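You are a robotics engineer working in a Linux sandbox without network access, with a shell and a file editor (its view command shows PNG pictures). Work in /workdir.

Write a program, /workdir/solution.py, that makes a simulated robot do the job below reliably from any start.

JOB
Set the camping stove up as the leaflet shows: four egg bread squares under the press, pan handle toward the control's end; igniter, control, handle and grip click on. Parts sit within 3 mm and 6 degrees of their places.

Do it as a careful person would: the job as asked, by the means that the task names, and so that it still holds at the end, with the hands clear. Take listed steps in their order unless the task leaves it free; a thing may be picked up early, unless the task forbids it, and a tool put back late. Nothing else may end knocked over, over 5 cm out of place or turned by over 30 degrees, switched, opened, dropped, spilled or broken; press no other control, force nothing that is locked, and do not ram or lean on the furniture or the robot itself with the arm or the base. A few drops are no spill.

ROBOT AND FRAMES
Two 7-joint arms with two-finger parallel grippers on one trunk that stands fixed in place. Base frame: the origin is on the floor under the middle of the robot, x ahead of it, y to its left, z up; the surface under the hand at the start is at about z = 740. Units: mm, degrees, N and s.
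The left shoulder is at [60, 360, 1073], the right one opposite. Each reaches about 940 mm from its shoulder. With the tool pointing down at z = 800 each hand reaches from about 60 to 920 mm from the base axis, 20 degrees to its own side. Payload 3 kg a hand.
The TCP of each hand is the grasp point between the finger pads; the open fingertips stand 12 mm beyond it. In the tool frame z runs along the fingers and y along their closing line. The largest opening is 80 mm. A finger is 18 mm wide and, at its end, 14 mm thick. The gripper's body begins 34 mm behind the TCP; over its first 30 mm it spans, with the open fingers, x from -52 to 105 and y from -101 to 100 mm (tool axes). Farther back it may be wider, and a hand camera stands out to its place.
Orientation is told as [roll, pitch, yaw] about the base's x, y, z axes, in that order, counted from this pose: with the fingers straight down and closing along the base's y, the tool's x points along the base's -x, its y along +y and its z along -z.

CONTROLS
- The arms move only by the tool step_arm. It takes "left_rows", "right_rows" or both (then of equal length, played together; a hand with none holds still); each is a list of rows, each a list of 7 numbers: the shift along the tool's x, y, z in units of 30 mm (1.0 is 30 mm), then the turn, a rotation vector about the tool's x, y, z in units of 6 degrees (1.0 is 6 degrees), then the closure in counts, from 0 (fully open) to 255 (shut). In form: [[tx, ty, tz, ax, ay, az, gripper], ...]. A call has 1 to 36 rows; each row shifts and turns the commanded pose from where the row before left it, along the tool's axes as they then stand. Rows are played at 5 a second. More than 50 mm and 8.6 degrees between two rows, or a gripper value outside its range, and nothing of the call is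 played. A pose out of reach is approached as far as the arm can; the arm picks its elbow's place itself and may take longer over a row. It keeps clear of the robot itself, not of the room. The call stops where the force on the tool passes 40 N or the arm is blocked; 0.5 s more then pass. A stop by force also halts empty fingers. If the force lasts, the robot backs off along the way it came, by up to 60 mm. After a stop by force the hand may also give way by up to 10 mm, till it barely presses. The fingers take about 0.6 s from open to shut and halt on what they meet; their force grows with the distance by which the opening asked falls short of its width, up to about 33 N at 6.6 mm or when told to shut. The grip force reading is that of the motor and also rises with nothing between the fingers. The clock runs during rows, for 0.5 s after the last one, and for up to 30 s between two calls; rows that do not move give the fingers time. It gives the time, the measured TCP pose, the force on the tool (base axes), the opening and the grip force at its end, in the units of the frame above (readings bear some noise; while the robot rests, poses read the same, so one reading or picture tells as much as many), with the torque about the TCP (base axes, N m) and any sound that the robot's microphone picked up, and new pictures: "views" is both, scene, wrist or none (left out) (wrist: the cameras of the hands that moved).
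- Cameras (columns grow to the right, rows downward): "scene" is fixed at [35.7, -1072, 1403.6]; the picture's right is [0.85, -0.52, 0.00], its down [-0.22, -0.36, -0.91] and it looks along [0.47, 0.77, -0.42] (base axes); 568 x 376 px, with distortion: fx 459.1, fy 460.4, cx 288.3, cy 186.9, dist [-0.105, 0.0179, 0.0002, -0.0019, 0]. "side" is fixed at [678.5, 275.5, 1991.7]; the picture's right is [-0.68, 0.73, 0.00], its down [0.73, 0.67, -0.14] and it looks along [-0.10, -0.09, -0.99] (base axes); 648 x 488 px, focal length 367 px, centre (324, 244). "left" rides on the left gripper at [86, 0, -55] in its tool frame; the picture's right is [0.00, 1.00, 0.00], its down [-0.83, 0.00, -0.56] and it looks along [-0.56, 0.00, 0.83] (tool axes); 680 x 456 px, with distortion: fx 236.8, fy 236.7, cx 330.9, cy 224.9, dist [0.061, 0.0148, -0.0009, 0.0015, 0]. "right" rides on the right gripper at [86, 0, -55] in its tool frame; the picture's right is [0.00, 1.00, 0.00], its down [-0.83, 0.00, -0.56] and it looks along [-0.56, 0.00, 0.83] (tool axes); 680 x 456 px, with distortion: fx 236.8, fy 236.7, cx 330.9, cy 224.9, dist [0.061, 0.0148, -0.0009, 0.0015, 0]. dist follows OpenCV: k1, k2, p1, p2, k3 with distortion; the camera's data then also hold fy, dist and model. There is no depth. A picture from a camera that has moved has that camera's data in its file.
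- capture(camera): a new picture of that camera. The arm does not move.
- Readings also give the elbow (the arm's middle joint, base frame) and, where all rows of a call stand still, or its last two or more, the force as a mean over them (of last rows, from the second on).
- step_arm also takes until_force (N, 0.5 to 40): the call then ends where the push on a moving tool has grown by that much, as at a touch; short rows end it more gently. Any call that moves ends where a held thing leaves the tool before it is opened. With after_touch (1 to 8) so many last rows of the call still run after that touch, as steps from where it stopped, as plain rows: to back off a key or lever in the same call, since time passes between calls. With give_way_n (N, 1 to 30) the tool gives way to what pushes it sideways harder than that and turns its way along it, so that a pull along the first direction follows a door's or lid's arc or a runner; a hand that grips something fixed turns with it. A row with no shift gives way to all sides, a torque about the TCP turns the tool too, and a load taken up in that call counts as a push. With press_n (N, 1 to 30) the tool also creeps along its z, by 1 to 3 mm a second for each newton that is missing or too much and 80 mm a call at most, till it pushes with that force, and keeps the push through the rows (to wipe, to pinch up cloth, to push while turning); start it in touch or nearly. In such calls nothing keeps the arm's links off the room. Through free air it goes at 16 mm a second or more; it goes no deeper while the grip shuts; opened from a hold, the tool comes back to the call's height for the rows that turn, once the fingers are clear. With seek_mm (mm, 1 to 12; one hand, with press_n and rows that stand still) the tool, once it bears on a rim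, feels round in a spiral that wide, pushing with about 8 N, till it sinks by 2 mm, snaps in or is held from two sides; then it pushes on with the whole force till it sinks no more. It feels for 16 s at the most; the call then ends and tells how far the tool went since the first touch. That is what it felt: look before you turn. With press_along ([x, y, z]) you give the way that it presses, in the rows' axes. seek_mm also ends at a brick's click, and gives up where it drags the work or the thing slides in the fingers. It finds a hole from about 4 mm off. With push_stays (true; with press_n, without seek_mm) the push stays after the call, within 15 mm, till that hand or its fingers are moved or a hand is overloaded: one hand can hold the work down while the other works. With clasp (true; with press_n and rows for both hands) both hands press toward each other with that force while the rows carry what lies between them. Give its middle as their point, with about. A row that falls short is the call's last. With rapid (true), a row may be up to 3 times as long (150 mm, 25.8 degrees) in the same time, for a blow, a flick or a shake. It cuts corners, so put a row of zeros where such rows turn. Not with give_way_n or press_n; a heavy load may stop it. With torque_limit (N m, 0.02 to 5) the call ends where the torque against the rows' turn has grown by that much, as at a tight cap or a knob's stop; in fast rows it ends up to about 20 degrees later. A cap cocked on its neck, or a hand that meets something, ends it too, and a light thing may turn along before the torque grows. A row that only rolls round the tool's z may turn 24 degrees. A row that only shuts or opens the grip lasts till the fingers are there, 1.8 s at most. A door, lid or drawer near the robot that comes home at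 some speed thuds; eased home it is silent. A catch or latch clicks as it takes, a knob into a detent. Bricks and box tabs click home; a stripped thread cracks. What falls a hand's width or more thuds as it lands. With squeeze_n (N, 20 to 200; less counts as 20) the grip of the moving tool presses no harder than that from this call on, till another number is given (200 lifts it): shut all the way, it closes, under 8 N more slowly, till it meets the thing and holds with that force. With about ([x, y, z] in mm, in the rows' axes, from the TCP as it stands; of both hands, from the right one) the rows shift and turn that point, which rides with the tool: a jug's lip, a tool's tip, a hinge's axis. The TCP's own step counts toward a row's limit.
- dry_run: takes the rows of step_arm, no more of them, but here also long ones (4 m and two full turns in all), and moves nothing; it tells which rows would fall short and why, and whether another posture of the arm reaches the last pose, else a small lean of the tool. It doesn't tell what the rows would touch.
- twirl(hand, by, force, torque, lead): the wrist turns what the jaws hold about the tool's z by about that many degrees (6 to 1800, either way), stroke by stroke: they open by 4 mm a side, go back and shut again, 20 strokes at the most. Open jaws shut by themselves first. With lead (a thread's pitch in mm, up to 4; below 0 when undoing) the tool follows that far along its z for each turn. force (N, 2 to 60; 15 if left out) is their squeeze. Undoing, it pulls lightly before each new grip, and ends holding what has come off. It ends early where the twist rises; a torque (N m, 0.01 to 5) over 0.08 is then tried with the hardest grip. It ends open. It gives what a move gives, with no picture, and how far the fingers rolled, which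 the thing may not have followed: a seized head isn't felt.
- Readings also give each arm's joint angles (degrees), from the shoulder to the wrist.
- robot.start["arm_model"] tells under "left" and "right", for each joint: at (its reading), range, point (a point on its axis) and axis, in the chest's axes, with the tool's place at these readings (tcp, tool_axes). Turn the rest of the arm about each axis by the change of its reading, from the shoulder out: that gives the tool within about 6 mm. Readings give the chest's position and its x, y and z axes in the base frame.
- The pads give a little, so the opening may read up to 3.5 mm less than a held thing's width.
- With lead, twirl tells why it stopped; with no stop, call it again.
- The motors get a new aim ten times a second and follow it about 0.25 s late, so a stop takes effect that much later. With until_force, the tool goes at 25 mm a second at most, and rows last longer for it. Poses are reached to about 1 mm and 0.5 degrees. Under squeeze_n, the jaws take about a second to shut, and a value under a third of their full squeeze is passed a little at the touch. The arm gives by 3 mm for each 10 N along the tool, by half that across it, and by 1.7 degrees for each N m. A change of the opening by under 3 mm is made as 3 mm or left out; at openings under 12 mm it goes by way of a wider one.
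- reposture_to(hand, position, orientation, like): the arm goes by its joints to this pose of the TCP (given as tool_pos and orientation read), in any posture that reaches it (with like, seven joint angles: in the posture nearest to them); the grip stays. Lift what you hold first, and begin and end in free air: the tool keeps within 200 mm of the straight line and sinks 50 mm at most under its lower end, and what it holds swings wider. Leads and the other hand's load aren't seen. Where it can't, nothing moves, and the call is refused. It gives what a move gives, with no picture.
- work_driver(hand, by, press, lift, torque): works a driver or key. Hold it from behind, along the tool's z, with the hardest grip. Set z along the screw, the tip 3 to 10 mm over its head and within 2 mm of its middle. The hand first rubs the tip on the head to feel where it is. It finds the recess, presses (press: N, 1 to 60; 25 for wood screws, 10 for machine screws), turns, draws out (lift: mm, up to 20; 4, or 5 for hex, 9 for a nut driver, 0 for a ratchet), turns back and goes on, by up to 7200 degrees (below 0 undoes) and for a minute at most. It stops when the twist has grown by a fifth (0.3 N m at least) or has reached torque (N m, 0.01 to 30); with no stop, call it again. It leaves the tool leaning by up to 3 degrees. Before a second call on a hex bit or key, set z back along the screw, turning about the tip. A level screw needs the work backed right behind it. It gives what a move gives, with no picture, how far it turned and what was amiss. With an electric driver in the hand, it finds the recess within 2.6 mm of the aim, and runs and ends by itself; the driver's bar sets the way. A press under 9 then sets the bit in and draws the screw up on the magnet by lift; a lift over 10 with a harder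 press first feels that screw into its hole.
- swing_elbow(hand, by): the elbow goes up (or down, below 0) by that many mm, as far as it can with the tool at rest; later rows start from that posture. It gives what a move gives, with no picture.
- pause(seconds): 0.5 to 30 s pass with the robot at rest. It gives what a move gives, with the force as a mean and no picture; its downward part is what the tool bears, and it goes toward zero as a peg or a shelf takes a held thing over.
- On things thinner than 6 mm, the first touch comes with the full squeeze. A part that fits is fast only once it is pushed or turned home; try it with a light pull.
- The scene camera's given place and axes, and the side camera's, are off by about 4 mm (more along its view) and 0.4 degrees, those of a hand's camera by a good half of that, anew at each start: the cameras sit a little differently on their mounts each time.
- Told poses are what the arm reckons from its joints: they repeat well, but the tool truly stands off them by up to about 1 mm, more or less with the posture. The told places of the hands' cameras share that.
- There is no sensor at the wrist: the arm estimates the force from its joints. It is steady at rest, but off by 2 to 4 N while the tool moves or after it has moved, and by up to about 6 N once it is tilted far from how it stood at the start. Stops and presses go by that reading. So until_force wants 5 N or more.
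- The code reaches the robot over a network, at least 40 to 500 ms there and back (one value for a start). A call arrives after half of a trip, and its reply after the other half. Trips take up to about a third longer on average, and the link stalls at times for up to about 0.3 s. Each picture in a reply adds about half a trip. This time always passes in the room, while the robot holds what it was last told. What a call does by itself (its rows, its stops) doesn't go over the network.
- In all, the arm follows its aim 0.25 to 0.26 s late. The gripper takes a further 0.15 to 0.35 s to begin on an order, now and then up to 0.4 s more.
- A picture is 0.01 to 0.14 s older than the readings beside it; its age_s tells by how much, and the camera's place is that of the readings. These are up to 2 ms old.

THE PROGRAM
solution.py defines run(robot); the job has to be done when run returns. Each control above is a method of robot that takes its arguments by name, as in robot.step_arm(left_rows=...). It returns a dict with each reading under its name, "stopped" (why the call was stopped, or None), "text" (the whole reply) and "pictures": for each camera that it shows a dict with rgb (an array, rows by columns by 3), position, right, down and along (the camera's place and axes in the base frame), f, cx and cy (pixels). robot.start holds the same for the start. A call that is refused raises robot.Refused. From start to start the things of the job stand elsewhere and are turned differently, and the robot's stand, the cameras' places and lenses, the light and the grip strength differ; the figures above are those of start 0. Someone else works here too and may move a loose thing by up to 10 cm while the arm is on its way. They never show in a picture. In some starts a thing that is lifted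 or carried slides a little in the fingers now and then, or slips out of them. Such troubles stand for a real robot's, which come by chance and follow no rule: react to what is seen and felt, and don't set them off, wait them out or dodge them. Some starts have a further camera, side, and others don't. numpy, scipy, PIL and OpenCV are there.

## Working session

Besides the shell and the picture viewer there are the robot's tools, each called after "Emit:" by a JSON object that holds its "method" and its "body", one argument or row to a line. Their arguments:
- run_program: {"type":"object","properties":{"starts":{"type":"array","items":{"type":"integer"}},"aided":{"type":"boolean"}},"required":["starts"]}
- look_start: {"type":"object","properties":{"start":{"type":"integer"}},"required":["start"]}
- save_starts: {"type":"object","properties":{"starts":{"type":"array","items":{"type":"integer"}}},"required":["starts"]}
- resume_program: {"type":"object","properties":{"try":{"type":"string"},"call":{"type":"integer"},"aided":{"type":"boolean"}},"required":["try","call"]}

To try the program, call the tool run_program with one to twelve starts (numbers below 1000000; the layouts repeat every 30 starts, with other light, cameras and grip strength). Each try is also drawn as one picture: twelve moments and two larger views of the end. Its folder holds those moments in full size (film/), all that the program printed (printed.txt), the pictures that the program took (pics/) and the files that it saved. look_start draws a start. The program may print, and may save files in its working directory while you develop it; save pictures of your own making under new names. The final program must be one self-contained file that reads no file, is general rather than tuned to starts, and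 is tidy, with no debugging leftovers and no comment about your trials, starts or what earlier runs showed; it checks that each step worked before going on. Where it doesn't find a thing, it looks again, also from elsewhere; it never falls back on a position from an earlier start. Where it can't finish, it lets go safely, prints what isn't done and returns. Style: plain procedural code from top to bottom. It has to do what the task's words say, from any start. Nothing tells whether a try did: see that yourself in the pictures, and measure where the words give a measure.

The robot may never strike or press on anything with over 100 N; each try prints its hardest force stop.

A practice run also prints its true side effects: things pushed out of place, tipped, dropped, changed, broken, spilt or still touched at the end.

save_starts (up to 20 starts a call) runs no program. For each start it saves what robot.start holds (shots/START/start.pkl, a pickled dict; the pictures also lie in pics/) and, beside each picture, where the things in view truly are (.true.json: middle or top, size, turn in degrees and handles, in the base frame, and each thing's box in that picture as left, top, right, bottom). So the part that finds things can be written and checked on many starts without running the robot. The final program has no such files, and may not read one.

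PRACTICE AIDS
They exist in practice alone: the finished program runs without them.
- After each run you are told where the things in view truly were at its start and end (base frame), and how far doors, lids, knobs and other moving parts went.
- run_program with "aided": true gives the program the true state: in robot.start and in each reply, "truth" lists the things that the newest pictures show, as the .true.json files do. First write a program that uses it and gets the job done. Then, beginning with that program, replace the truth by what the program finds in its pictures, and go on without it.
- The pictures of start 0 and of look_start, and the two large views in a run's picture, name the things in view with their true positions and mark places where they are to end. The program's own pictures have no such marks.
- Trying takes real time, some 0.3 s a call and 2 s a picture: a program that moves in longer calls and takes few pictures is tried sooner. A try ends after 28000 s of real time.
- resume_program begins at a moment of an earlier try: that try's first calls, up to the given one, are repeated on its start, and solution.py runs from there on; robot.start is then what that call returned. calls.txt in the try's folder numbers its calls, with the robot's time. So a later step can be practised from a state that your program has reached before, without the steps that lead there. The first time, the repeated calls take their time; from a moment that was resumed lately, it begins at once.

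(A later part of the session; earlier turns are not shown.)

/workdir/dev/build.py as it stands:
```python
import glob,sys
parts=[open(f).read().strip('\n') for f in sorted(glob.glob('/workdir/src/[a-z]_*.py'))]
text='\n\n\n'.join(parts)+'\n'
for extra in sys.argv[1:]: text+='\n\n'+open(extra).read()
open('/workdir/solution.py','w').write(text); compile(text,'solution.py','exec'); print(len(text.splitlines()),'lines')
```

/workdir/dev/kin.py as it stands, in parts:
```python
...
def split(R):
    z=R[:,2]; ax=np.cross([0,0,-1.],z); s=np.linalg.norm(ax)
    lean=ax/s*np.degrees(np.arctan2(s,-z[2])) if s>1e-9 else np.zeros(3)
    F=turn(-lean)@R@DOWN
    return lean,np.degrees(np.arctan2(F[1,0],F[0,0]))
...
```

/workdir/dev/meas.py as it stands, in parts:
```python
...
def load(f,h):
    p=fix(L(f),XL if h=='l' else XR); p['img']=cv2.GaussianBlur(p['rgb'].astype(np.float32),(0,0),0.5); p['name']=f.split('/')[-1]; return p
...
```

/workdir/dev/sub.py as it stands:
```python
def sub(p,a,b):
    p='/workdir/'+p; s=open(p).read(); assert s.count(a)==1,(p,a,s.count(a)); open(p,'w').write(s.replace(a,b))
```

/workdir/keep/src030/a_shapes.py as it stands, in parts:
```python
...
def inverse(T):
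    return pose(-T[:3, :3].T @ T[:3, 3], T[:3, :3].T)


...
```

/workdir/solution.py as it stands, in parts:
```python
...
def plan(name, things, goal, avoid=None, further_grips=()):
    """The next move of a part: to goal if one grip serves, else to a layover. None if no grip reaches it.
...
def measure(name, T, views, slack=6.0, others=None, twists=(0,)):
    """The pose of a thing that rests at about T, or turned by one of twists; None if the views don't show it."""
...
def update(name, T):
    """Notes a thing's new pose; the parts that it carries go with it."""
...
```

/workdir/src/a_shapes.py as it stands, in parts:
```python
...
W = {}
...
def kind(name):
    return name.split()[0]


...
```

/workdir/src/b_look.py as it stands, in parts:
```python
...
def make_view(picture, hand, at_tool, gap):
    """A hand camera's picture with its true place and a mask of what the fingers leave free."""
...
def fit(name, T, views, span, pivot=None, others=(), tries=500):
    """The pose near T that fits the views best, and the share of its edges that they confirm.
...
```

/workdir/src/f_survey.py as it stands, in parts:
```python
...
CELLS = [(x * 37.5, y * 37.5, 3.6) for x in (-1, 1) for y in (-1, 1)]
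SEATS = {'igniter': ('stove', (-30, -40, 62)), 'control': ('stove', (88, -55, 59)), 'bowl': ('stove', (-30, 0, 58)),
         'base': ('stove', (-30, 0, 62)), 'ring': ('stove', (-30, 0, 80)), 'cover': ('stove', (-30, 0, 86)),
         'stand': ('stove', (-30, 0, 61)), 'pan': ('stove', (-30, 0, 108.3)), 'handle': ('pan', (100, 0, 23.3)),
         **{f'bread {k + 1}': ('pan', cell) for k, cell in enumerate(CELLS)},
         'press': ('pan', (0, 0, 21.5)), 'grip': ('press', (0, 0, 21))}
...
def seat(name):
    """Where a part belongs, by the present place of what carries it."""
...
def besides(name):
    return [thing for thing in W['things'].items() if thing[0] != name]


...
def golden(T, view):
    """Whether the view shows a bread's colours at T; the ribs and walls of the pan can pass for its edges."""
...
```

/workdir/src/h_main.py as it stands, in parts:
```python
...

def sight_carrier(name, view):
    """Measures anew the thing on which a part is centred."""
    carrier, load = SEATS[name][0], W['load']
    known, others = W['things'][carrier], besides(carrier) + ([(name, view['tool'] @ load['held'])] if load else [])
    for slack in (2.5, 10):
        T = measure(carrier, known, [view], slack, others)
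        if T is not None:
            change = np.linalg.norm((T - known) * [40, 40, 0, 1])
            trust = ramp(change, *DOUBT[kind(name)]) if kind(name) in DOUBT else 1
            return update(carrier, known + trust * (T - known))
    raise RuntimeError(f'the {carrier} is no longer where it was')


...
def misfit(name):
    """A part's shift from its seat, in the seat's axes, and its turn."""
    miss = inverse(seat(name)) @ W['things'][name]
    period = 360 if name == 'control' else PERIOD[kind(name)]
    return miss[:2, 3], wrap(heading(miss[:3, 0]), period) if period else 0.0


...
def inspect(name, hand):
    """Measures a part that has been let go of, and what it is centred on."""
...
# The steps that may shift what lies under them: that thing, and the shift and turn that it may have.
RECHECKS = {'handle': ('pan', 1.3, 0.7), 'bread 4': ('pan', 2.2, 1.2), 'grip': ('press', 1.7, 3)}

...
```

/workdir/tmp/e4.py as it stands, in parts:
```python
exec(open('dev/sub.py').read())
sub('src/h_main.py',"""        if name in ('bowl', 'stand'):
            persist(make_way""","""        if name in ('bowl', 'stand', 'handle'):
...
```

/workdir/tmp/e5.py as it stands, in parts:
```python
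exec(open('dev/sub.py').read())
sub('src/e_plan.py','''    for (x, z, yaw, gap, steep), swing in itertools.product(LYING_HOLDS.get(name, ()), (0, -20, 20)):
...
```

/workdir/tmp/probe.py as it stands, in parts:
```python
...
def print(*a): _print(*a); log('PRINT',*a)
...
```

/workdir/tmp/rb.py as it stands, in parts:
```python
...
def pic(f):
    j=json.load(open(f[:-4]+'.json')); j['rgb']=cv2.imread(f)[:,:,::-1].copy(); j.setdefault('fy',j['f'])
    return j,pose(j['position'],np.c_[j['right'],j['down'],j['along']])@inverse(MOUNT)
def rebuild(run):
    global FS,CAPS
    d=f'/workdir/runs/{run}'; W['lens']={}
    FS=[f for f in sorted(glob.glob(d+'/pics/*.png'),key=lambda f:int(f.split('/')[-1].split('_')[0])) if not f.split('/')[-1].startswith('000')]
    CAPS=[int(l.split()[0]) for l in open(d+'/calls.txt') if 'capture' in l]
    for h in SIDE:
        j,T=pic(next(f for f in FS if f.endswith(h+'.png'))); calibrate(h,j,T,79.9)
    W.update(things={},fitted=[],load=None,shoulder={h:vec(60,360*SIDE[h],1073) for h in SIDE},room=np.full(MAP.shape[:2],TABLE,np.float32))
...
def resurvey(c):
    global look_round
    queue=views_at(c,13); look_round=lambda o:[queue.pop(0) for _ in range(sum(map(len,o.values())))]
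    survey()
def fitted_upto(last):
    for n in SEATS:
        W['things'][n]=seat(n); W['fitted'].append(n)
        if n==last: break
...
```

```bash
cd /workdir; for f in runs/0[45][0-9]_*/log.txt; do awk -v f=$f '/MISFIT bread 4/{b=1} b&&/MISFIT pan/{s=s" ["$4" "$5" "$6"]"} /PLAN press/{if(b){print f,s; exit}}' $f; done; cat > tmp/t93b.py <<'E'
# for each unaided run: the straight-down views between bread 4 and the press, with pan and breads in the stove's frame
exec(open('tmp/rb.py').read())
for run in sys.argv[1:]:
    rebuild(run); resurvey(CAPS[0]); S=W['things']['stove']; fitted_upto('bread 4'); P=seat('pan'); W['things']={n:T for n,T in W['things'].items() if n in W['fitted']}
    calls=[l.split() for l in open(f'runs/{run}/calls.txt') if 'capture' in l]; out=[]
    for k,f in enumerate(FS):
        p=np.array(json.load(open(f[:-4]+'.json'))['position'])
        if np.linalg.norm(p[:2]-P[:2,3])>8 or abs(p[2]-P[2,3]-230)>5: continue
        j,T=pic(f); v=make_view(j,f.split('_')[-1][:-4],T,40)
        B=[fit(n,seat(n),[v],(4,4,0,0,0,5),others=besides(n)) for n in SEATS if kind(n)=='bread']
        if not all(golden(M,v) for M,_ in B): continue
        M,s=fit('pan',P,[v],(4,4,0,0,0,2),others=besides('pan')); St,ss=fit('stove',S,[v],(2.5,2.5,0,0,0,1.2),others=besides('stove'))
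        d=(inverse(St)@M)[:2,3]-(-30,0); b=[np.linalg.norm((inverse(St)@M)[:2,3]-(-30,0)-c[:2]) for (M,_),c in zip(B,np.array(CELLS))]
        out.append(f'{calls[k][0]}: pan {np.linalg.norm(d):.1f} breads {np.round(b,1)}')
    print(run,' | '.join(out),flush=True)
E
R=$(ls runs | grep -E "^06[156]_" | grep -v -E "105"); (python3 tmp/t93b.py $(echo $R | cut -d' ' -f1-8) > tmp/l1.txt & python3 tmp/t93b.py $(echo $R | cut -d' ' -f9-) > tmp/l2.txt; wait); cat tmp/l1.txt tmp/l2.txt
```

```text
runs/040_start12/log.txt 
runs/040_start16/log.txt 
runs/040_start6/log.txt 
runs/041_start31/log.txt  [0.2 -0.2 -0.3]
runs/041_start33/log.txt  [0.2 0.2 -0.1]
runs/041_start38/log.txt  [-0.6 -0.7 0.1]
runs/041_start40/log.txt  [-1.3 1.2 -0.2]
runs/042_start18/log.txt  [0.3 -0.3 -0.1]
runs/042_start19/log.txt  [-1.2 1.3 0.2]
runs/042_start35/log.txt  [-0.2 -0.6 -0.0]
runs/042_start38/log.txt  [1.6 0.1 0.1]
runs/043_start32/log.txt  [-0.5 -0.1 0.2]
runs/043_start36/log.txt  [0.4 0.0 0.3]
runs/043_start39/log.txt  [-0.4 0.5 0.9]
runs/043_start42/log.txt  [-0.8 0.4 -0.2]
061_start107 524: pan 2.5 breads [1.8 1.1 0.7 2.2]
061_start117 497: pan 1.4 breads [1.9 1.2 2.1 0.8]
061_start125 451: pan 0.5 breads [0.9 1.4 1.2 1.4]
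061_start132 451: pan 1.7 breads [1.4 2.1 1.1 0.6]
061_start133 539: pan 1.1 breads [0.4 1.6 1.  1. ]
065_start135 478: pan 0.2 breads [0.5 1.4 0.8 1.1]
065_start80 482: pan 0.7 breads [1.7 0.5 0.6 0.8]
065_start83 656: pan 0.3 breads [0.7 0.6 0.7 0.5]
065_start84 486: pan 1.0 breads [0.5 1.6 0.7 1.2]
065_start85 494: pan 1.7 breads [1.3 1.1 0.3 0.4]
065_start86 512: pan 2.0 breads [0.6 0.5 0.4 1.7]
066_start88 433: pan 0.6 breads [0.9 0.5 0.5 0.6]
066_start89 526: pan 2.9 breads [0.8 1.  1.1 1.3] | 539: pan 2.2 breads [1.1 0.9 1.8 0.7]
066_start90 513: pan 0.7 breads [1.8 1.5 0.3 1.5]
066_start91 483: pan 1.5 breads [2.7 1.6 1.5 1. ]
066_start92 506: pan 0.9 breads [0.7 0.7 1.5 0.8]
066_start93 563: pan 1.9 breads [1.6 1.4 2.1 0.9]
```

```bash
cd /workdir; cat > tmp/ed.py <<'E'
exec(open('dev/sub.py').read())
sub('src/h_main.py','''    """Measures anew the thing on which a part is centred."""''','''    """Measures anew the thing on which a part is centred, and returns its pose as this view has it."""''')
sub('src/h_main.py','''            return update(carrier, known + trust * (T - known))
''','''            update(carrier, known + trust * (T - known))
            return T
''')
sub('src/h_main.py','''    sight_carrier(name, view)
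    seen = measure(name, W['things'][name], [view])
    if seen is None:
        raise RuntimeError('it is not where it was put')
''','''    carrier = sight_carrier(name, view)
    seen = measure(name, W['things'][name], [view])
    if seen is None:
        raise RuntimeError('it is not where it was put')
    if name == 'pan':
        # Against the stove in the same picture, the errors of the arm and the camera cancel.
        seen = W['things']['stove'] @ inverse(carrier) @ seen
''')
sub('src/h_main.py',"""'bread 4': ('pan', 2.2, 1.2)""","""'bread 4': ('pan', 1.7, 1.2)""")
E
python3 tmp/ed.py; python3 dev/build.py; diff keep/solution065.py solution.py
cat > tmp/t93c.py <<'E'
# the new inspect on the recorded straight-down pictures, and whether a grip for setting the pan right exists
exec(open('tmp/rb.py').read())
for run in sys.argv[1:]:
    rebuild(run); resurvey(CAPS[0]); fitted_upto('bread 4'); P=seat('pan'); W['things']={n:T for n,T in W['things'].items() if n in W['fitted']}
    calls=[l.split() for l in open(f'runs/{run}/calls.txt') if 'capture' in l]; out=[]; rise_over=lambda *a:None
    for k,f in enumerate(FS):
        p=np.array(json.load(open(f[:-4]+'.json'))['position'])
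        if np.linalg.norm(p[:2]-P[:2,3])>8 or abs(p[2]-P[2,3]-230)>5: continue
        j,T=pic(f); v=make_view(j,f.split('_')[-1][:-4],T,40); look=lambda h:v
        inspect('pan','left'); d,a=misfit('pan'); out.append(f'{calls[k][0]}{v["hand"][0]} {np.linalg.norm(d):.1f}/{a:.1f}')
    s=plan('pan',W['things'],seat('pan')); print(run,' | '.join(out),'grip',s and (s['hand'],s['final'],round(s['cost'],1)),flush=True)
E
(python3 tmp/t93c.py 066_start93 065_start86 066_start88 065_start84 > tmp/l1.txt & python3 tmp/t93c.py 065_start85 061_start107 061_start125 066_start90 > tmp/l2.txt; wait); cat tmp/l1.txt tmp/l2.txt
```

```text
2093 lines
1746c1746
<     """Measures anew the thing on which a part is centred."""
---
>     """Measures anew the thing on which a part is centred, and returns its pose as this view has it."""
1754c1754,1755
<             return update(carrier, known + trust * (T - known))
---
>             update(carrier, known + trust * (T - known))
>             return T
1813c1814
<     sight_carrier(name, view)
---
>     carrier = sight_carrier(name, view)
1816a1818,1820
>     if name == 'pan':
>         # Against the stove in the same picture, the errors of the arm and the camera cancel.
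>         seen = W['things']['stove'] @ inverse(carrier) @ seen
1943c1947
< RECHECKS = {'handle': ('pan', 1.3, 0.7), 'bread 4': ('pan', 2.2, 1.2), 'grip': ('press', 1.7, 3)}
---
> RECHECKS = {'handle': ('pan', 1.3, 0.7), 'bread 4': ('pan', 1.7, 1.2), 'grip': ('press', 1.7, 3)}
066_start93 375l 0.7/0.7 | 422r 0.3/0.7 | 563r 2.1/0.3 grip ('left', True, np.float64(5.4))
065_start86 295l 0.4/-0.1 | 346r 3.8/1.6 | 365l 1.0/0.2 | 512r 2.0/0.6 grip ('left', True, np.float64(4.8))
066_start88 235l 1.7/0.8 | 281r 2.6/0.7 | 298l 0.6/0.3 | 433r 0.7/0.2 grip ('left', True, np.float64(5.4))
065_start84 268l 3.6/1.1 | 281l 2.5/0.3 | 327l 3.3/1.0 | 341l 2.6/-0.3 | 486l 1.3/-0.0 grip ('left', True, np.float64(5.5))
065_start85 277l 1.2/0.5 | 326r 1.4/0.3 | 343l 1.6/0.2 | 356l 1.7/-0.1 | 494l 1.8/-0.1 grip ('left', True, np.float64(5.4))
061_start107 337l 2.5/0.6 | 385r 2.9/0.9 | 402l 2.5/-0.4 | 524l 2.5/-0.3 grip ('right', True, np.float64(6.1))
061_start125 243l 3.0/0.3 | 254l 0.4/-0.0 | 297r 1.6/-0.0 | 316l 1.2/-0.1 | 451l 0.6/-0.3 grip ('left', True, np.float64(5.4))
066_start90 335l 0.6/-0.2 | 374l 1.2/0.3 | 513l 0.7/0.1 grip ('left', True, np.float64(5.4))
```

```bash
cd /workdir && python3 dev/build.py && cp solution.py keep/solution067.py && cp -r src keep/src067 && python3 -c "import ast;ast.parse(open('solution.py').read());print('ok')" && wc -l solution.py && diff keep/solution065.py solution.py; cat dev/judge.py
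```

```text
2093 lines
ok
2093 solution.py
1746c1746
<     """Measures anew the thing on which a part is centred."""
---
>     """Measures anew the thing on which a part is centred, and returns its pose as this view has it."""
1754c1754,1755
<             return update(carrier, known + trust * (T - known))
---
>             update(carrier, known + trust * (T - known))
>             return T
1813c1814
<     sight_carrier(name, view)
---
>     carrier = sight_carrier(name, view)
1816a1818,1820
>     if name == 'pan':
>         # Against the stove in the same picture, the errors of the arm and the camera cancel.
>         seen = W['things']['stove'] @ inverse(carrier) @ seen
1943c1947
< RECHECKS = {'handle': ('pan', 1.3, 0.7), 'bread 4': ('pan', 2.2, 1.2), 'grip': ('press', 1.7, 3)}
---
> RECHECKS = {'handle': ('pan', 1.3, 0.7), 'bread 4': ('pan', 1.7, 1.2), 'grip': ('press', 1.7, 3)}
"""stdin: lines 'START <the truly-at-the-end text>'; prints misfits in the stove's frame."""
import re,sys,numpy as np
N={'camping stove':'stove','drip bowl':'bowl','burner base':'base','flame ring':'ring','flame cover':'cover','pot stand':'stand','griddle pan':'pan','egg bread square':'bread','bread press':'press','igniter':'igniter','gas control':'control','griddle handle':'handle','press grip':'grip'}
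Z=dict(bowl=805,base=813,ring=825,cover=833,stand=824,pan=864,bread=861,press=887,igniter=814,control=809,handle=878,grip=905)
PER=dict(pan=360,handle=360,control=360,stand=90,press=90,bread=90)
R=lambda a: np.array([[np.cos(np.radians(a)),-np.sin(np.radians(a))],[np.sin(np.radians(a)),np.cos(np.radians(a))]])
for line in sys.stdin:
    if not line.strip(): continue
    P=[]
    for item in line.split(None,1)[1].split(';'):
        w=item.split(); n=w[0]; x,y,z,a=map(float,w[1:5])
        P.append((n,np.array([x,y])-R(a)@{'stove':(0,7),'pan':(16.5,0),'handle':(51.5,0)}.get(n,(0,0)),z,a))
    _,s,_,sa=next(p for p in P if p[0]=='stove'); out=[]
    for n,p,z,a in P:
        if n=='stove': continue
        xy=R(-sa)@(p-s)-dict(igniter=(-30,-40),control=(88,-55),handle=(70,0)).get(n,(-30,0))
        if n=='bread': xy=abs(xy)-37.6
        per=PER.get(n); out.append(f"{n} {np.hypot(*xy):.1f}"+(f"/{(a-sa+per/2)%per-per/2:.0f}" if per else '')+(f" dz{z-Z[n]:.0f}" if abs(z-Z[n])>1 else ''))
    print(line.split()[0],', '.join(out))
```

Emit:
{"method": "run_program", "body": {
  "starts": [94,96,97,98,99,100]
}}

```text
start 94: the program ran to its end; ended at 1123 s after 612 calls; force stops 0; side effects: none; picture: runs/067_start94/film.png
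truly, at the start (base frame, mm): camping stove middle [606.0, 56.0, 778.0], turned -97.0 degrees; drip bowl middle [615.0, 509.0, 747.0], turned 74.0 degrees; burner base middle [707.0, -199.0, 751.0], turned 67.0 degrees; flame ring middle [538.0, -198.0, 745.0], turned -11.0 degrees; flame cover middle [935.0, -268.0, 747.0], turned 68.0 degrees; pot stand middle [910.0, 535.0, 763.0], turned 29.0 degrees; griddle pan middle [637.0, 295.0, 756.0], turned 0.0 degrees; egg bread square middle [789.0, 181.0, 749.0], turned 25.0 degrees; egg bread square middle [785.0, 103.0, 749.0], turned -88.0 degrees; egg bread square middle [803.0, 17.0, 749.0], turned -79.0 degrees; egg bread square middle [773.0, -55.0, 749.0], turned -79.0 degrees; bread press middle [847.0, 332.0, 757.0], turned 74.0 degrees; igniter middle [801.0, -240.0, 747.0], turned 137.0 degrees; gas control middle [696.0, -297.0, 750.0], turned -117.0 degrees; griddle handle middle [547.0, -121.0, 748.0], turned -12.0 degrees; press grip middle [804.0, -166.0, 753.0], turned -126.0 degrees
truly, at the end (base frame, mm): camping stove middle [606.0, 56.0, 778.0], turned -97.0 degrees; drip bowl middle [603.0, 87.0, 805.0], turned 23.0 degrees; burner base middle [603.0, 87.0, 813.0], turned 60.0 degrees; flame ring middle [604.0, 87.0, 825.0], turned -94.0 degrees; flame cover middle [604.0, 87.0, 833.0], turned 16.0 degrees; pot stand middle [604.0, 87.0, 824.0], turned -97.0 degrees; griddle pan middle [601.0, 70.0, 864.0], turned -97.0 degrees; egg bread square middle [561.0, 54.0, 861.0], turned 82.0 degrees; egg bread square middle [635.0, 44.0, 861.0], turned 83.0 degrees; egg bread square middle [570.0, 129.0, 861.0], turned 173.0 degrees; egg bread square middle [644.0, 120.0, 861.0], turned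 -97.0 degrees; bread press middle [603.0, 87.0, 887.0], turned -97.0 degrees; igniter middle [563.0, 92.0, 814.0], turned -40.0 degrees; gas control middle [533.0, -24.0, 809.0], turned -98.0 degrees; griddle handle middle [584.0, -64.0, 878.0], turned -97.0 degrees; press grip middle [603.0, 87.0, 905.0], turned -133.0 degrees
cover: it did not follow the fingers
The stove is set up.

start 96: the program ran to its end; ended at 965 s after 559 calls; force stops 0; side effects: none; picture: runs/067_start96/film.png
truly, at the start (base frame, mm): camping stove middle [637.0, 118.0, 778.0], turned -88.0 degrees; drip bowl middle [590.0, 592.0, 747.0], turned 42.0 degrees; burner base middle [461.0, 95.0, 751.0], turned 50.0 degrees; flame ring middle [611.0, -63.0, 745.0], turned 151.0 degrees; flame cover middle [729.0, -208.0, 747.0], turned 178.0 degrees; pot stand middle [809.0, 572.0, 763.0], turned 6.0 degrees; griddle pan middle [592.0, 362.0, 756.0], turned -4.0 degrees; egg bread square middle [735.0, 292.0, 749.0], turned -87.0 degrees; egg bread square middle [802.0, 173.0, 749.0], turned 153.0 degrees; egg bread square middle [802.0, 95.0, 749.0], turned -79.0 degrees; egg bread square middle [795.0, -23.0, 749.0], turned -102.0 degrees; bread press middle [789.0, 406.0, 757.0], turned -94.0 degrees; igniter middle [818.0, -219.0, 747.0], turned 65.0 degrees; gas control middle [544.0, -141.0, 750.0], turned -59.0 degrees; griddle handle middle [754.0, -96.0, 748.0], turned -6.0 degrees; press grip middle [392.0, -113.0, 753.0], turned 59.0 degrees
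truly, at the end (base frame, mm): camping stove middle [638.0, 117.0, 778.0], turned -88.0 degrees; drip bowl middle [629.0, 146.0, 805.0], turned 5.0 degrees; burner base middle [630.0, 147.0, 813.0], turned 52.0 degrees; flame ring middle [630.0, 147.0, 825.0], turned -131.0 degrees; flame cover middle [630.0, 147.0, 833.0], turned -75.0 degrees; pot stand middle [629.0, 147.0, 824.0], turned 92.0 degrees; griddle pan middle [631.0, 130.0, 864.0], turned -88.0 degrees; egg bread square middle [664.0, 186.0, 861.0], turned -178.0 degrees; egg bread square middle [590.0, 182.0, 861.0], turned -178.0 degrees; egg bread square middle [593.0, 107.0, 861.0], turned 3.0 degrees; egg bread square middle [669.0, 112.0, 861.0], turned -177.0 degrees; bread press middle [629.0, 146.0, 887.0], turned -87.0 degrees; igniter middle [590.0, 145.0, 814.0], turned 51.0 degrees; gas control middle [579.0, 27.0, 809.0], turned -87.0 degrees; griddle handle middle [636.0, -5.0, 878.0], turned -88.0 degrees; press grip middle [629.0, 146.0, 905.0], turned 92.0 degrees
The stove is set up.

start 97: the program ran to its end; ended at 1648 s after 822 calls; force stops 0; side effects: none; picture: runs/067_start97/film.png
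truly, at the start (base frame, mm): camping stove middle [634.0, -27.0, 778.0], turned -94.0 degrees; drip bowl middle [559.0, 433.0, 747.0], turned -54.0 degrees; burner base middle [400.0, -212.0, 751.0], turned -26.0 degrees; flame ring middle [633.0, -224.0, 745.0], turned 20.0 degrees; flame cover middle [737.0, -276.0, 747.0], turned 66.0 degrees; pot stand middle [891.0, 420.0, 763.0], turned 37.0 degrees; griddle pan middle [637.0, 207.0, 756.0], turned -3.0 degrees; egg bread square middle [801.0, 69.0, 749.0], turned -83.0 degrees; egg bread square middle [804.0, -1.0, 749.0], turned -91.0 degrees; egg bread square middle [429.0, -89.0, 749.0], turned 43.0 degrees; egg bread square middle [791.0, -75.0, 749.0], turned 110.0 degrees; bread press middle [867.0, 215.0, 757.0], turned -97.0 degrees; igniter middle [436.0, 33.0, 747.0], turned -5.0 degrees; gas control middle [795.0, -162.0, 750.0], turned 121.0 degrees; griddle handle middle [499.0, -212.0, 748.0], turned -89.0 degrees; press grip middle [866.0, -406.0, 753.0], turned -143.0 degrees
truly, at the end (base frame, mm): camping stove middle [634.0, -27.0, 778.0], turned -94.0 degrees; drip bowl middle [629.0, 4.0, 805.0], turned -132.0 degrees; burner base middle [629.0, 4.0, 813.0], turned 46.0 degrees; flame ring middle [629.0, 4.0, 825.0], turned 91.0 degrees; flame cover middle [628.0, 4.0, 833.0], turned 92.0 degrees; pot stand middle [629.0, 3.0, 824.0], turned -3.0 degrees; griddle pan middle [628.0, -13.0, 864.0], turned -93.0 degrees; egg bread square middle [664.0, -36.0, 861.0], turned -3.0 degrees; egg bread square middle [595.0, 43.0, 861.0], turned 176.0 degrees; egg bread square middle [669.0, 38.0, 861.0], turned 177.0 degrees; egg bread square middle [591.0, -32.0, 861.0], turned -4.0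 degrees; bread press middle [629.0, 3.0, 887.0], turned -3.0 degrees; igniter middle [589.0, 6.0, 814.0], turned -8.0 degrees; gas control middle [567.0, -111.0, 809.0], turned -94.0 degrees; griddle handle middle [621.0, -148.0, 878.0], turned -93.0 degrees; press grip middle [629.0, 3.0, 905.0], turned 64.0 degrees
making way: it is no longer in the hand
making way: it is no longer in the hand
bowl: it is no longer where it was
bowl: it is no longer in the hand
bowl: it is no longer in the hand
stand: it is no longer in the hand
The stove is set up.

start 98: the program ran to its end; ended at 1119 s after 549 calls; force stops 0; side effects: none; picture: runs/067_start98/film.png
truly, at the start (base frame, mm): camping stove middle [649.0, 73.0, 778.0], turned -87.0 degrees; drip bowl middle [566.0, 535.0, 747.0], turned -7.0 degrees; burner base middle [459.0, -1.0, 751.0], turned -93.0 degrees; flame ring middle [660.0, -236.0, 745.0], turned 0.0 degrees; flame cover middle [562.0, -195.0, 747.0], turned -60.0 degrees; pot stand middle [857.0, 526.0, 763.0], turned -82.0 degrees; griddle pan middle [642.0, 312.0, 756.0], turned -6.0 degrees; egg bread square middle [803.0, 186.0, 749.0], turned -79.0 degrees; egg bread square middle [809.0, 106.0, 749.0], turned -90.0 degrees; egg bread square middle [804.0, -26.0, 749.0], turned -100.0 degrees; egg bread square middle [844.0, -294.0, 749.0], turned 23.0 degrees; bread press middle [848.0, 326.0, 757.0], turned -72.0 degrees; igniter middle [646.0, -176.0, 747.0], turned 159.0 degrees; gas control middle [773.0, -176.0, 750.0], turned -105.0 degrees; griddle handle middle [357.0, -43.0, 748.0], turned 117.0 degrees; press grip middle [699.0, -308.0, 753.0], turned -149.0 degrees
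truly, at the end (base frame, mm): camping stove middle [649.0, 73.0, 778.0], turned -87.0 degrees; drip bowl middle [641.0, 103.0, 805.0], turned -64.0 degrees; burner base middle [641.0, 102.0, 813.0], turned -150.0 degrees; flame ring middle [641.0, 103.0, 825.0], turned 63.0 degrees; flame cover middle [641.0, 103.0, 833.0], turned -162.0 degrees; pot stand middle [641.0, 102.0, 824.0], turned 2.0 degrees; griddle pan middle [642.0, 86.0, 864.0], turned -87.0 degrees; egg bread square middle [676.0, 141.0, 861.0], turned -87.0 degrees; egg bread square middle [680.0, 67.0, 861.0], turned 93.0 degrees; egg bread square middle [602.0, 137.0, 861.0], turned -177.0 degrees; egg bread square middle [605.0, 63.0, 861.0], turned -177.0 degrees; bread press middle [640.0, 101.0, 887.0], turned 93.0 degrees; igniter middle [600.0, 101.0, 814.0], turned 28.0 degrees; gas control middle [591.0, -18.0, 809.0], turned -88.0 degrees; griddle handle middle [650.0, -49.0, 878.0], turned -86.0 degrees; press grip middle [640.0, 101.0, 905.0], turned 125.0 degrees
The stove is set up.

start 99: the program ran to its end; ended at 811 s after 484 calls; force stops 0; side effects: none; picture: runs/067_start99/film.png
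truly, at the start (base frame, mm): camping stove middle [644.0, 17.0, 778.0], turned -90.0 degrees; drip bowl middle [481.0, 470.0, 747.0], turned 80.0 degrees; burner base middle [386.0, -199.0, 751.0], turned 102.0 degrees; flame ring middle [661.0, -253.0, 745.0], turned -94.0 degrees; flame cover middle [789.0, -262.0, 747.0], turned -125.0 degrees; pot stand middle [780.0, 460.0, 763.0], turned -20.0 degrees; griddle pan middle [581.0, 261.0, 756.0], turned 92.0 degrees; egg bread square middle [780.0, 213.0, 749.0], turned -36.0 degrees; egg bread square middle [441.0, -43.0, 749.0], turned -1.0 degrees; egg bread square middle [788.0, -116.0, 749.0], turned 84.0 degrees; egg bread square middle [798.0, 96.0, 749.0], turned -14.0 degrees; bread press middle [917.0, 258.0, 757.0], turned -103.0 degrees; igniter middle [515.0, 68.0, 747.0], turned -128.0 degrees; gas control middle [401.0, -108.0, 750.0], turned 0.0 degrees; griddle handle middle [536.0, -253.0, 748.0], turned -125.0 degrees; press grip middle [650.0, -169.0, 753.0], turned -47.0 degrees
truly, at the end (base frame, mm): camping stove middle [644.0, 17.0, 778.0], turned -90.0 degrees; drip bowl middle [638.0, 47.0, 805.0], turned -9.0 degrees; burner base middle [637.0, 47.0, 813.0], turned 133.0 degrees; flame ring middle [636.0, 46.0, 825.0], turned -109.0 degrees; flame cover middle [636.0, 47.0, 833.0], turned -140.0 degrees; pot stand middle [637.0, 46.0, 824.0], turned 0.0 degrees; griddle pan middle [637.0, 29.0, 864.0], turned -90.0 degrees; egg bread square middle [674.0, 85.0, 861.0], turned 90.0 degrees; egg bread square middle [600.0, 84.0, 861.0], turned 0.0 degrees; egg bread square middle [599.0, 9.0, 861.0], turned 180.0 degrees; egg bread square middle [674.0, 9.0, 861.0], turned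 180.0 degrees; bread press middle [637.0, 47.0, 887.0], turned 180.0 degrees; igniter middle [597.0, 47.0, 814.0], turned -101.0 degrees; gas control middle [582.0, -71.0, 809.0], turned -44.0 degrees; griddle handle middle [637.0, -106.0, 878.0], turned -90.0 degrees; press grip middle [637.0, 47.0, 905.0], turned -3.0 degrees
The stove is set up.

start 100: the program ran to its end; ended at 1418 s after 656 calls; force stops 0; side effects: none; picture: runs/067_start100/film.png
truly, at the start (base frame, mm): camping stove middle [632.0, 78.0, 778.0], turned -89.0 degrees; drip bowl middle [547.0, 510.0, 747.0], turned -90.0 degrees; burner base middle [558.0, -218.0, 751.0], turned -58.0 degrees; flame ring middle [392.0, -53.0, 745.0], turned -48.0 degrees; flame cover middle [700.0, -285.0, 747.0], turned -84.0 degrees; pot stand middle [854.0, 511.0, 763.0], turned -88.0 degrees; griddle pan middle [637.0, 295.0, 756.0], turned 0.0 degrees; egg bread square middle [779.0, 135.0, 749.0], turned -99.0 degrees; egg bread square middle [582.0, -126.0, 749.0], turned -93.0 degrees; egg bread square middle [701.0, -201.0, 749.0], turned 157.0 degrees; egg bread square middle [794.0, -19.0, 749.0], turned -172.0 degrees; bread press middle [823.0, 329.0, 757.0], turned -86.0 degrees; igniter middle [493.0, 51.0, 747.0], turned 29.0 degrees; gas control middle [776.0, -85.0, 750.0], turned -89.0 degrees; griddle handle middle [881.0, -284.0, 748.0], turned -142.0 degrees; press grip middle [772.0, -193.0, 753.0], turned 164.0 degrees
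truly, at the end (base frame, mm): camping stove middle [633.0, 78.0, 778.0], turned -89.0 degrees; drip bowl middle [626.0, 107.0, 805.0], turned -149.0 degrees; burner base middle [625.0, 107.0, 813.0], turned -177.0 degrees; flame ring middle [626.0, 107.0, 825.0], turned -32.0 degrees; flame cover middle [626.0, 107.0, 833.0], turned -158.0 degrees; pot stand middle [626.0, 108.0, 824.0], turned 2.0 degrees; griddle pan middle [626.0, 92.0, 864.0], turned -89.0 degrees; egg bread square middle [661.0, 146.0, 861.0], turned 92.0 degrees; egg bread square middle [588.0, 70.0, 861.0], turned 91.0 degrees; egg bread square middle [588.0, 145.0, 861.0], turned -179.0 degrees; egg bread square middle [664.0, 71.0, 861.0], turned 91.0 degrees; bread press middle [624.0, 108.0, 887.0], turned 1.0 degrees; igniter middle [585.0, 107.0, 814.0], turned -1.0 degrees; gas control middle [572.0, -11.0, 809.0], turned -88.0 degrees; griddle handle middle [629.0, -43.0, 878.0], turned -89.0 degrees; press grip middle [624.0, 108.0, 905.0], turned 136.0 degrees
igniter: it is no longer where it was
handle: it did not go into its place
The stove is set up.
```

```bash
cd /workdir && python3 dev/judge.py <<'E'
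94 stove 606 56 778 -97; bowl 603 87 805 23; base 603 87 813 60; ring 604 87 825 -94; cover 604 87 833 16; stand 604 87 824 -97; pan 601 70 864 -97; bread 561 54 861 82; bread 635 44 861 83; bread 570 129 861 173; bread 644 120 861 -97; press 603 87 887 -97; igniter 563 92 814 -40; control 533 -24 809 -98; handle 584 -64 878 -97; grip 603 87 905 -133
96 stove 638 117 778 -88; bowl 629 146 805 5; base 630 147 813 52; ring 630 147 825 -131; cover 630 147 833 -75; stand 629 147 824 92; pan 631 130 864 -88; bread 664 186 861 -178; bread 590 182 861 -178; bread 593 107 861 3; bread 669 112 861 -177; press 629 146 887 -87; igniter 590 145 814 51; control 579 27 809 -87; handle 636 -5 878 -88; grip 629 146 905 92
97 stove 634 -27 778 -94; bowl 629 4 805 -132; base 629 4 813 46; ring 629 4 825 91; cover 628 4 833 92; stand 629 3 824 -3; pan 628 -13 864 -93; bread 664 -36 861 -3; bread 595 43 861 176; bread 669 38 861 177; bread 591 -32 861 -4; press 629 3 887 -3; igniter 589 6 814 -8; control 567 -111 809 -94; handle 621 -148 878 -93; grip 629 3 905 64
98 stove 649 73 778 -87; bowl 641 103 805 -64; base 641 102 813 -150; ring 641 103 825 63; cover 641 103 833 -162; stand 641 102 824 2; pan 642 86 864 -87; bread 676 141 861 -87; bread 680 67 861 93; bread 602 137 861 -177; bread 605 63 861 -177; press 640 101 887 93; igniter 600 101 814 28; control 591 -18 809 -88; handle 650 -49 878 -86; grip 640 101 905 125
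99 stove 644 17 778 -90; bowl 638 47 805 -9; base 637 47 813 133; ring 636 46 825 -109; cover 636 47 833 -140; stand 637 46 824 0; pan 637 29 864 -90; bread 674 85 861 90; bread 600 84 861 0; bread 599 9 861 180; bread 674 9 861 180; press 637 47 887 180; igniter 597 47 814 -101; control 582 -71 809 -44; handle 637 -106 878 -90; grip 637 47 905 -3
100 stove 633 78 778 -89; bowl 626 107 805 -149; base 625 107 813 -177; ring 626 107 825 -32; cover 626 107 833 -158; stand 626 108 824 2; pan 626 92 864 -89; bread 661 146 861 92; bread 588 70 861 91; bread 588 145 861 -179; bread 664 71 861 91; press 624 108 887 1; igniter 585 107 814 -1; control 572 -11 809 -88; handle 629 -43 878 -89; grip 624 108 905 136
E
cmp solution.py keep/solution067.py; ls runs/067_start99 runs/067_start99/film; cat runs/067_start99/printed.txt; tail -n 60 runs/067_start99/calls.txt | cut -c1-200
```

```text
94 bowl 0.5, base 0.5, ring 1.3, cover 1.3, stand 1.3/0, pan 0.4/0, bread 0.2/-1, bread 0.9/0, bread 0.5/0, bread 0.9/0, press 0.5/0, igniter 0.5, control 0.8/-1, handle 0.4/0, grip 0.5
96 bowl 1.2, base 0.3, ring 0.3, cover 0.3, stand 1.0/0, pan 0.5/0, bread 2.3/0, bread 1.5/0, bread 1.1/1, bread 1.5/1, press 1.2/1, igniter 0.3, control 0.2/1, handle 0.8/0, grip 1.2
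97 bowl 0.6, base 0.6, ring 0.6, cover 1.3, stand 0.4/1, pan 0.3/1, bread 0.7/1, bread 0.9/0, bread 0.4/1, bread 2.1/0, press 0.4/1, igniter 0.3, control 1.1/0, handle 1.6/1, grip 0.4
98 bowl 0.7, base 0.8, ring 0.7, cover 0.7, stand 0.8/-1, pan 0.7/0, bread 1.1/0, bread 0.0/0, bread 1.6/0, bread 0.2/0, press 1.7/0, igniter 0.7, control 0.7/-1, handle 0.8/1, grip 1.7
99 bowl 1.0, base 0.0, ring 1.4, cover 1.0, stand 1.0/0, pan 1.5/0, bread 0.7/0, bread 0.8/0, bread 0.6/0, bread 0.7/0, press 0.0/0, igniter 0.0, control 0.0/46, handle 1.5/0, grip 0.0
100 bowl 1.0, base 1.0, ring 1.0, cover 1.0, stand 0.5/1, pan 0.7/0, bread 1.4/1, bread 0.7/0, bread 0.8/0, bread 0.3/0, press 1.5/0, igniter 0.5, control 0.5/1, handle 1.1/0, grip 1.5
runs/067_start99:
calls.txt
film
film.png
pics
printed.txt
solution.py

runs/067_start99/film:
00_0s.png
01_46s.png
02_70s.png
03_105s.png
04_135s.png
05_198s.png
06_247s.png
07_346s.png
08_430s.png
09_596s.png
10_698s.png
11_811s.png
The stove is set up.
425 716.2 s capture
426 718.4 s step_arm
427 719.6 s step_arm
428 719.6 s capture
429 721.0 s step_arm
430 723.8 s step_arm
431 726.3 s step_arm
432 726.4 s capture
433 727.8 s step_arm
434 730.1 s step_arm
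435 731.3 s step_arm
436 732.9 s step_arm
437 732.9 s capture
438 735.6 s step_arm
439 738.1 s step_arm
440 738.2 s capture
441 739.7 s step_arm
442 741.9 s step_arm
443 743.0 s step_arm
444 744.5 s step_arm
445 746.5 s step_arm
446 748.3 s step_arm
447 748.3 s capture
448 751.3 s step_arm
449 753.5 s step_arm
450 754.3 s swing_elbow
451 756.5 s step_arm
452 757.3 s swing_elbow
453 758.5 s step_arm
454 761.5 s step_arm
455 762.3 s swing_elbow
456 763.4 s reposture_to
457 766.4 s step_arm
458 767.6 s reposture_to
459 770.4 s step_arm
460 770.4 s capture
461 771.9 s step_arm
462 774.0 s step_arm
463 775.7 s step_arm
464 777.2 s step_arm
465 777.3 s capture
466 780.4 s step_arm
467 783.3 s step_arm
468 783.4 s capture
469 784.8 s step_arm
470 787.1 s step_arm
471 788.9 s step_arm
472 790.6 s step_arm
473 792.4 s step_arm
474 794.1 s step_arm
475 795.9 s step_arm
476 797.4 s step_arm
477 799.4 s step_arm
478 800.5 s reposture_to
479 802.2 s step_arm
480 803.4 s step_arm
481 803.4 s capture
482 806.7 s step_arm
483 809.5 s step_arm
484 810.5 s swing_elbow
```

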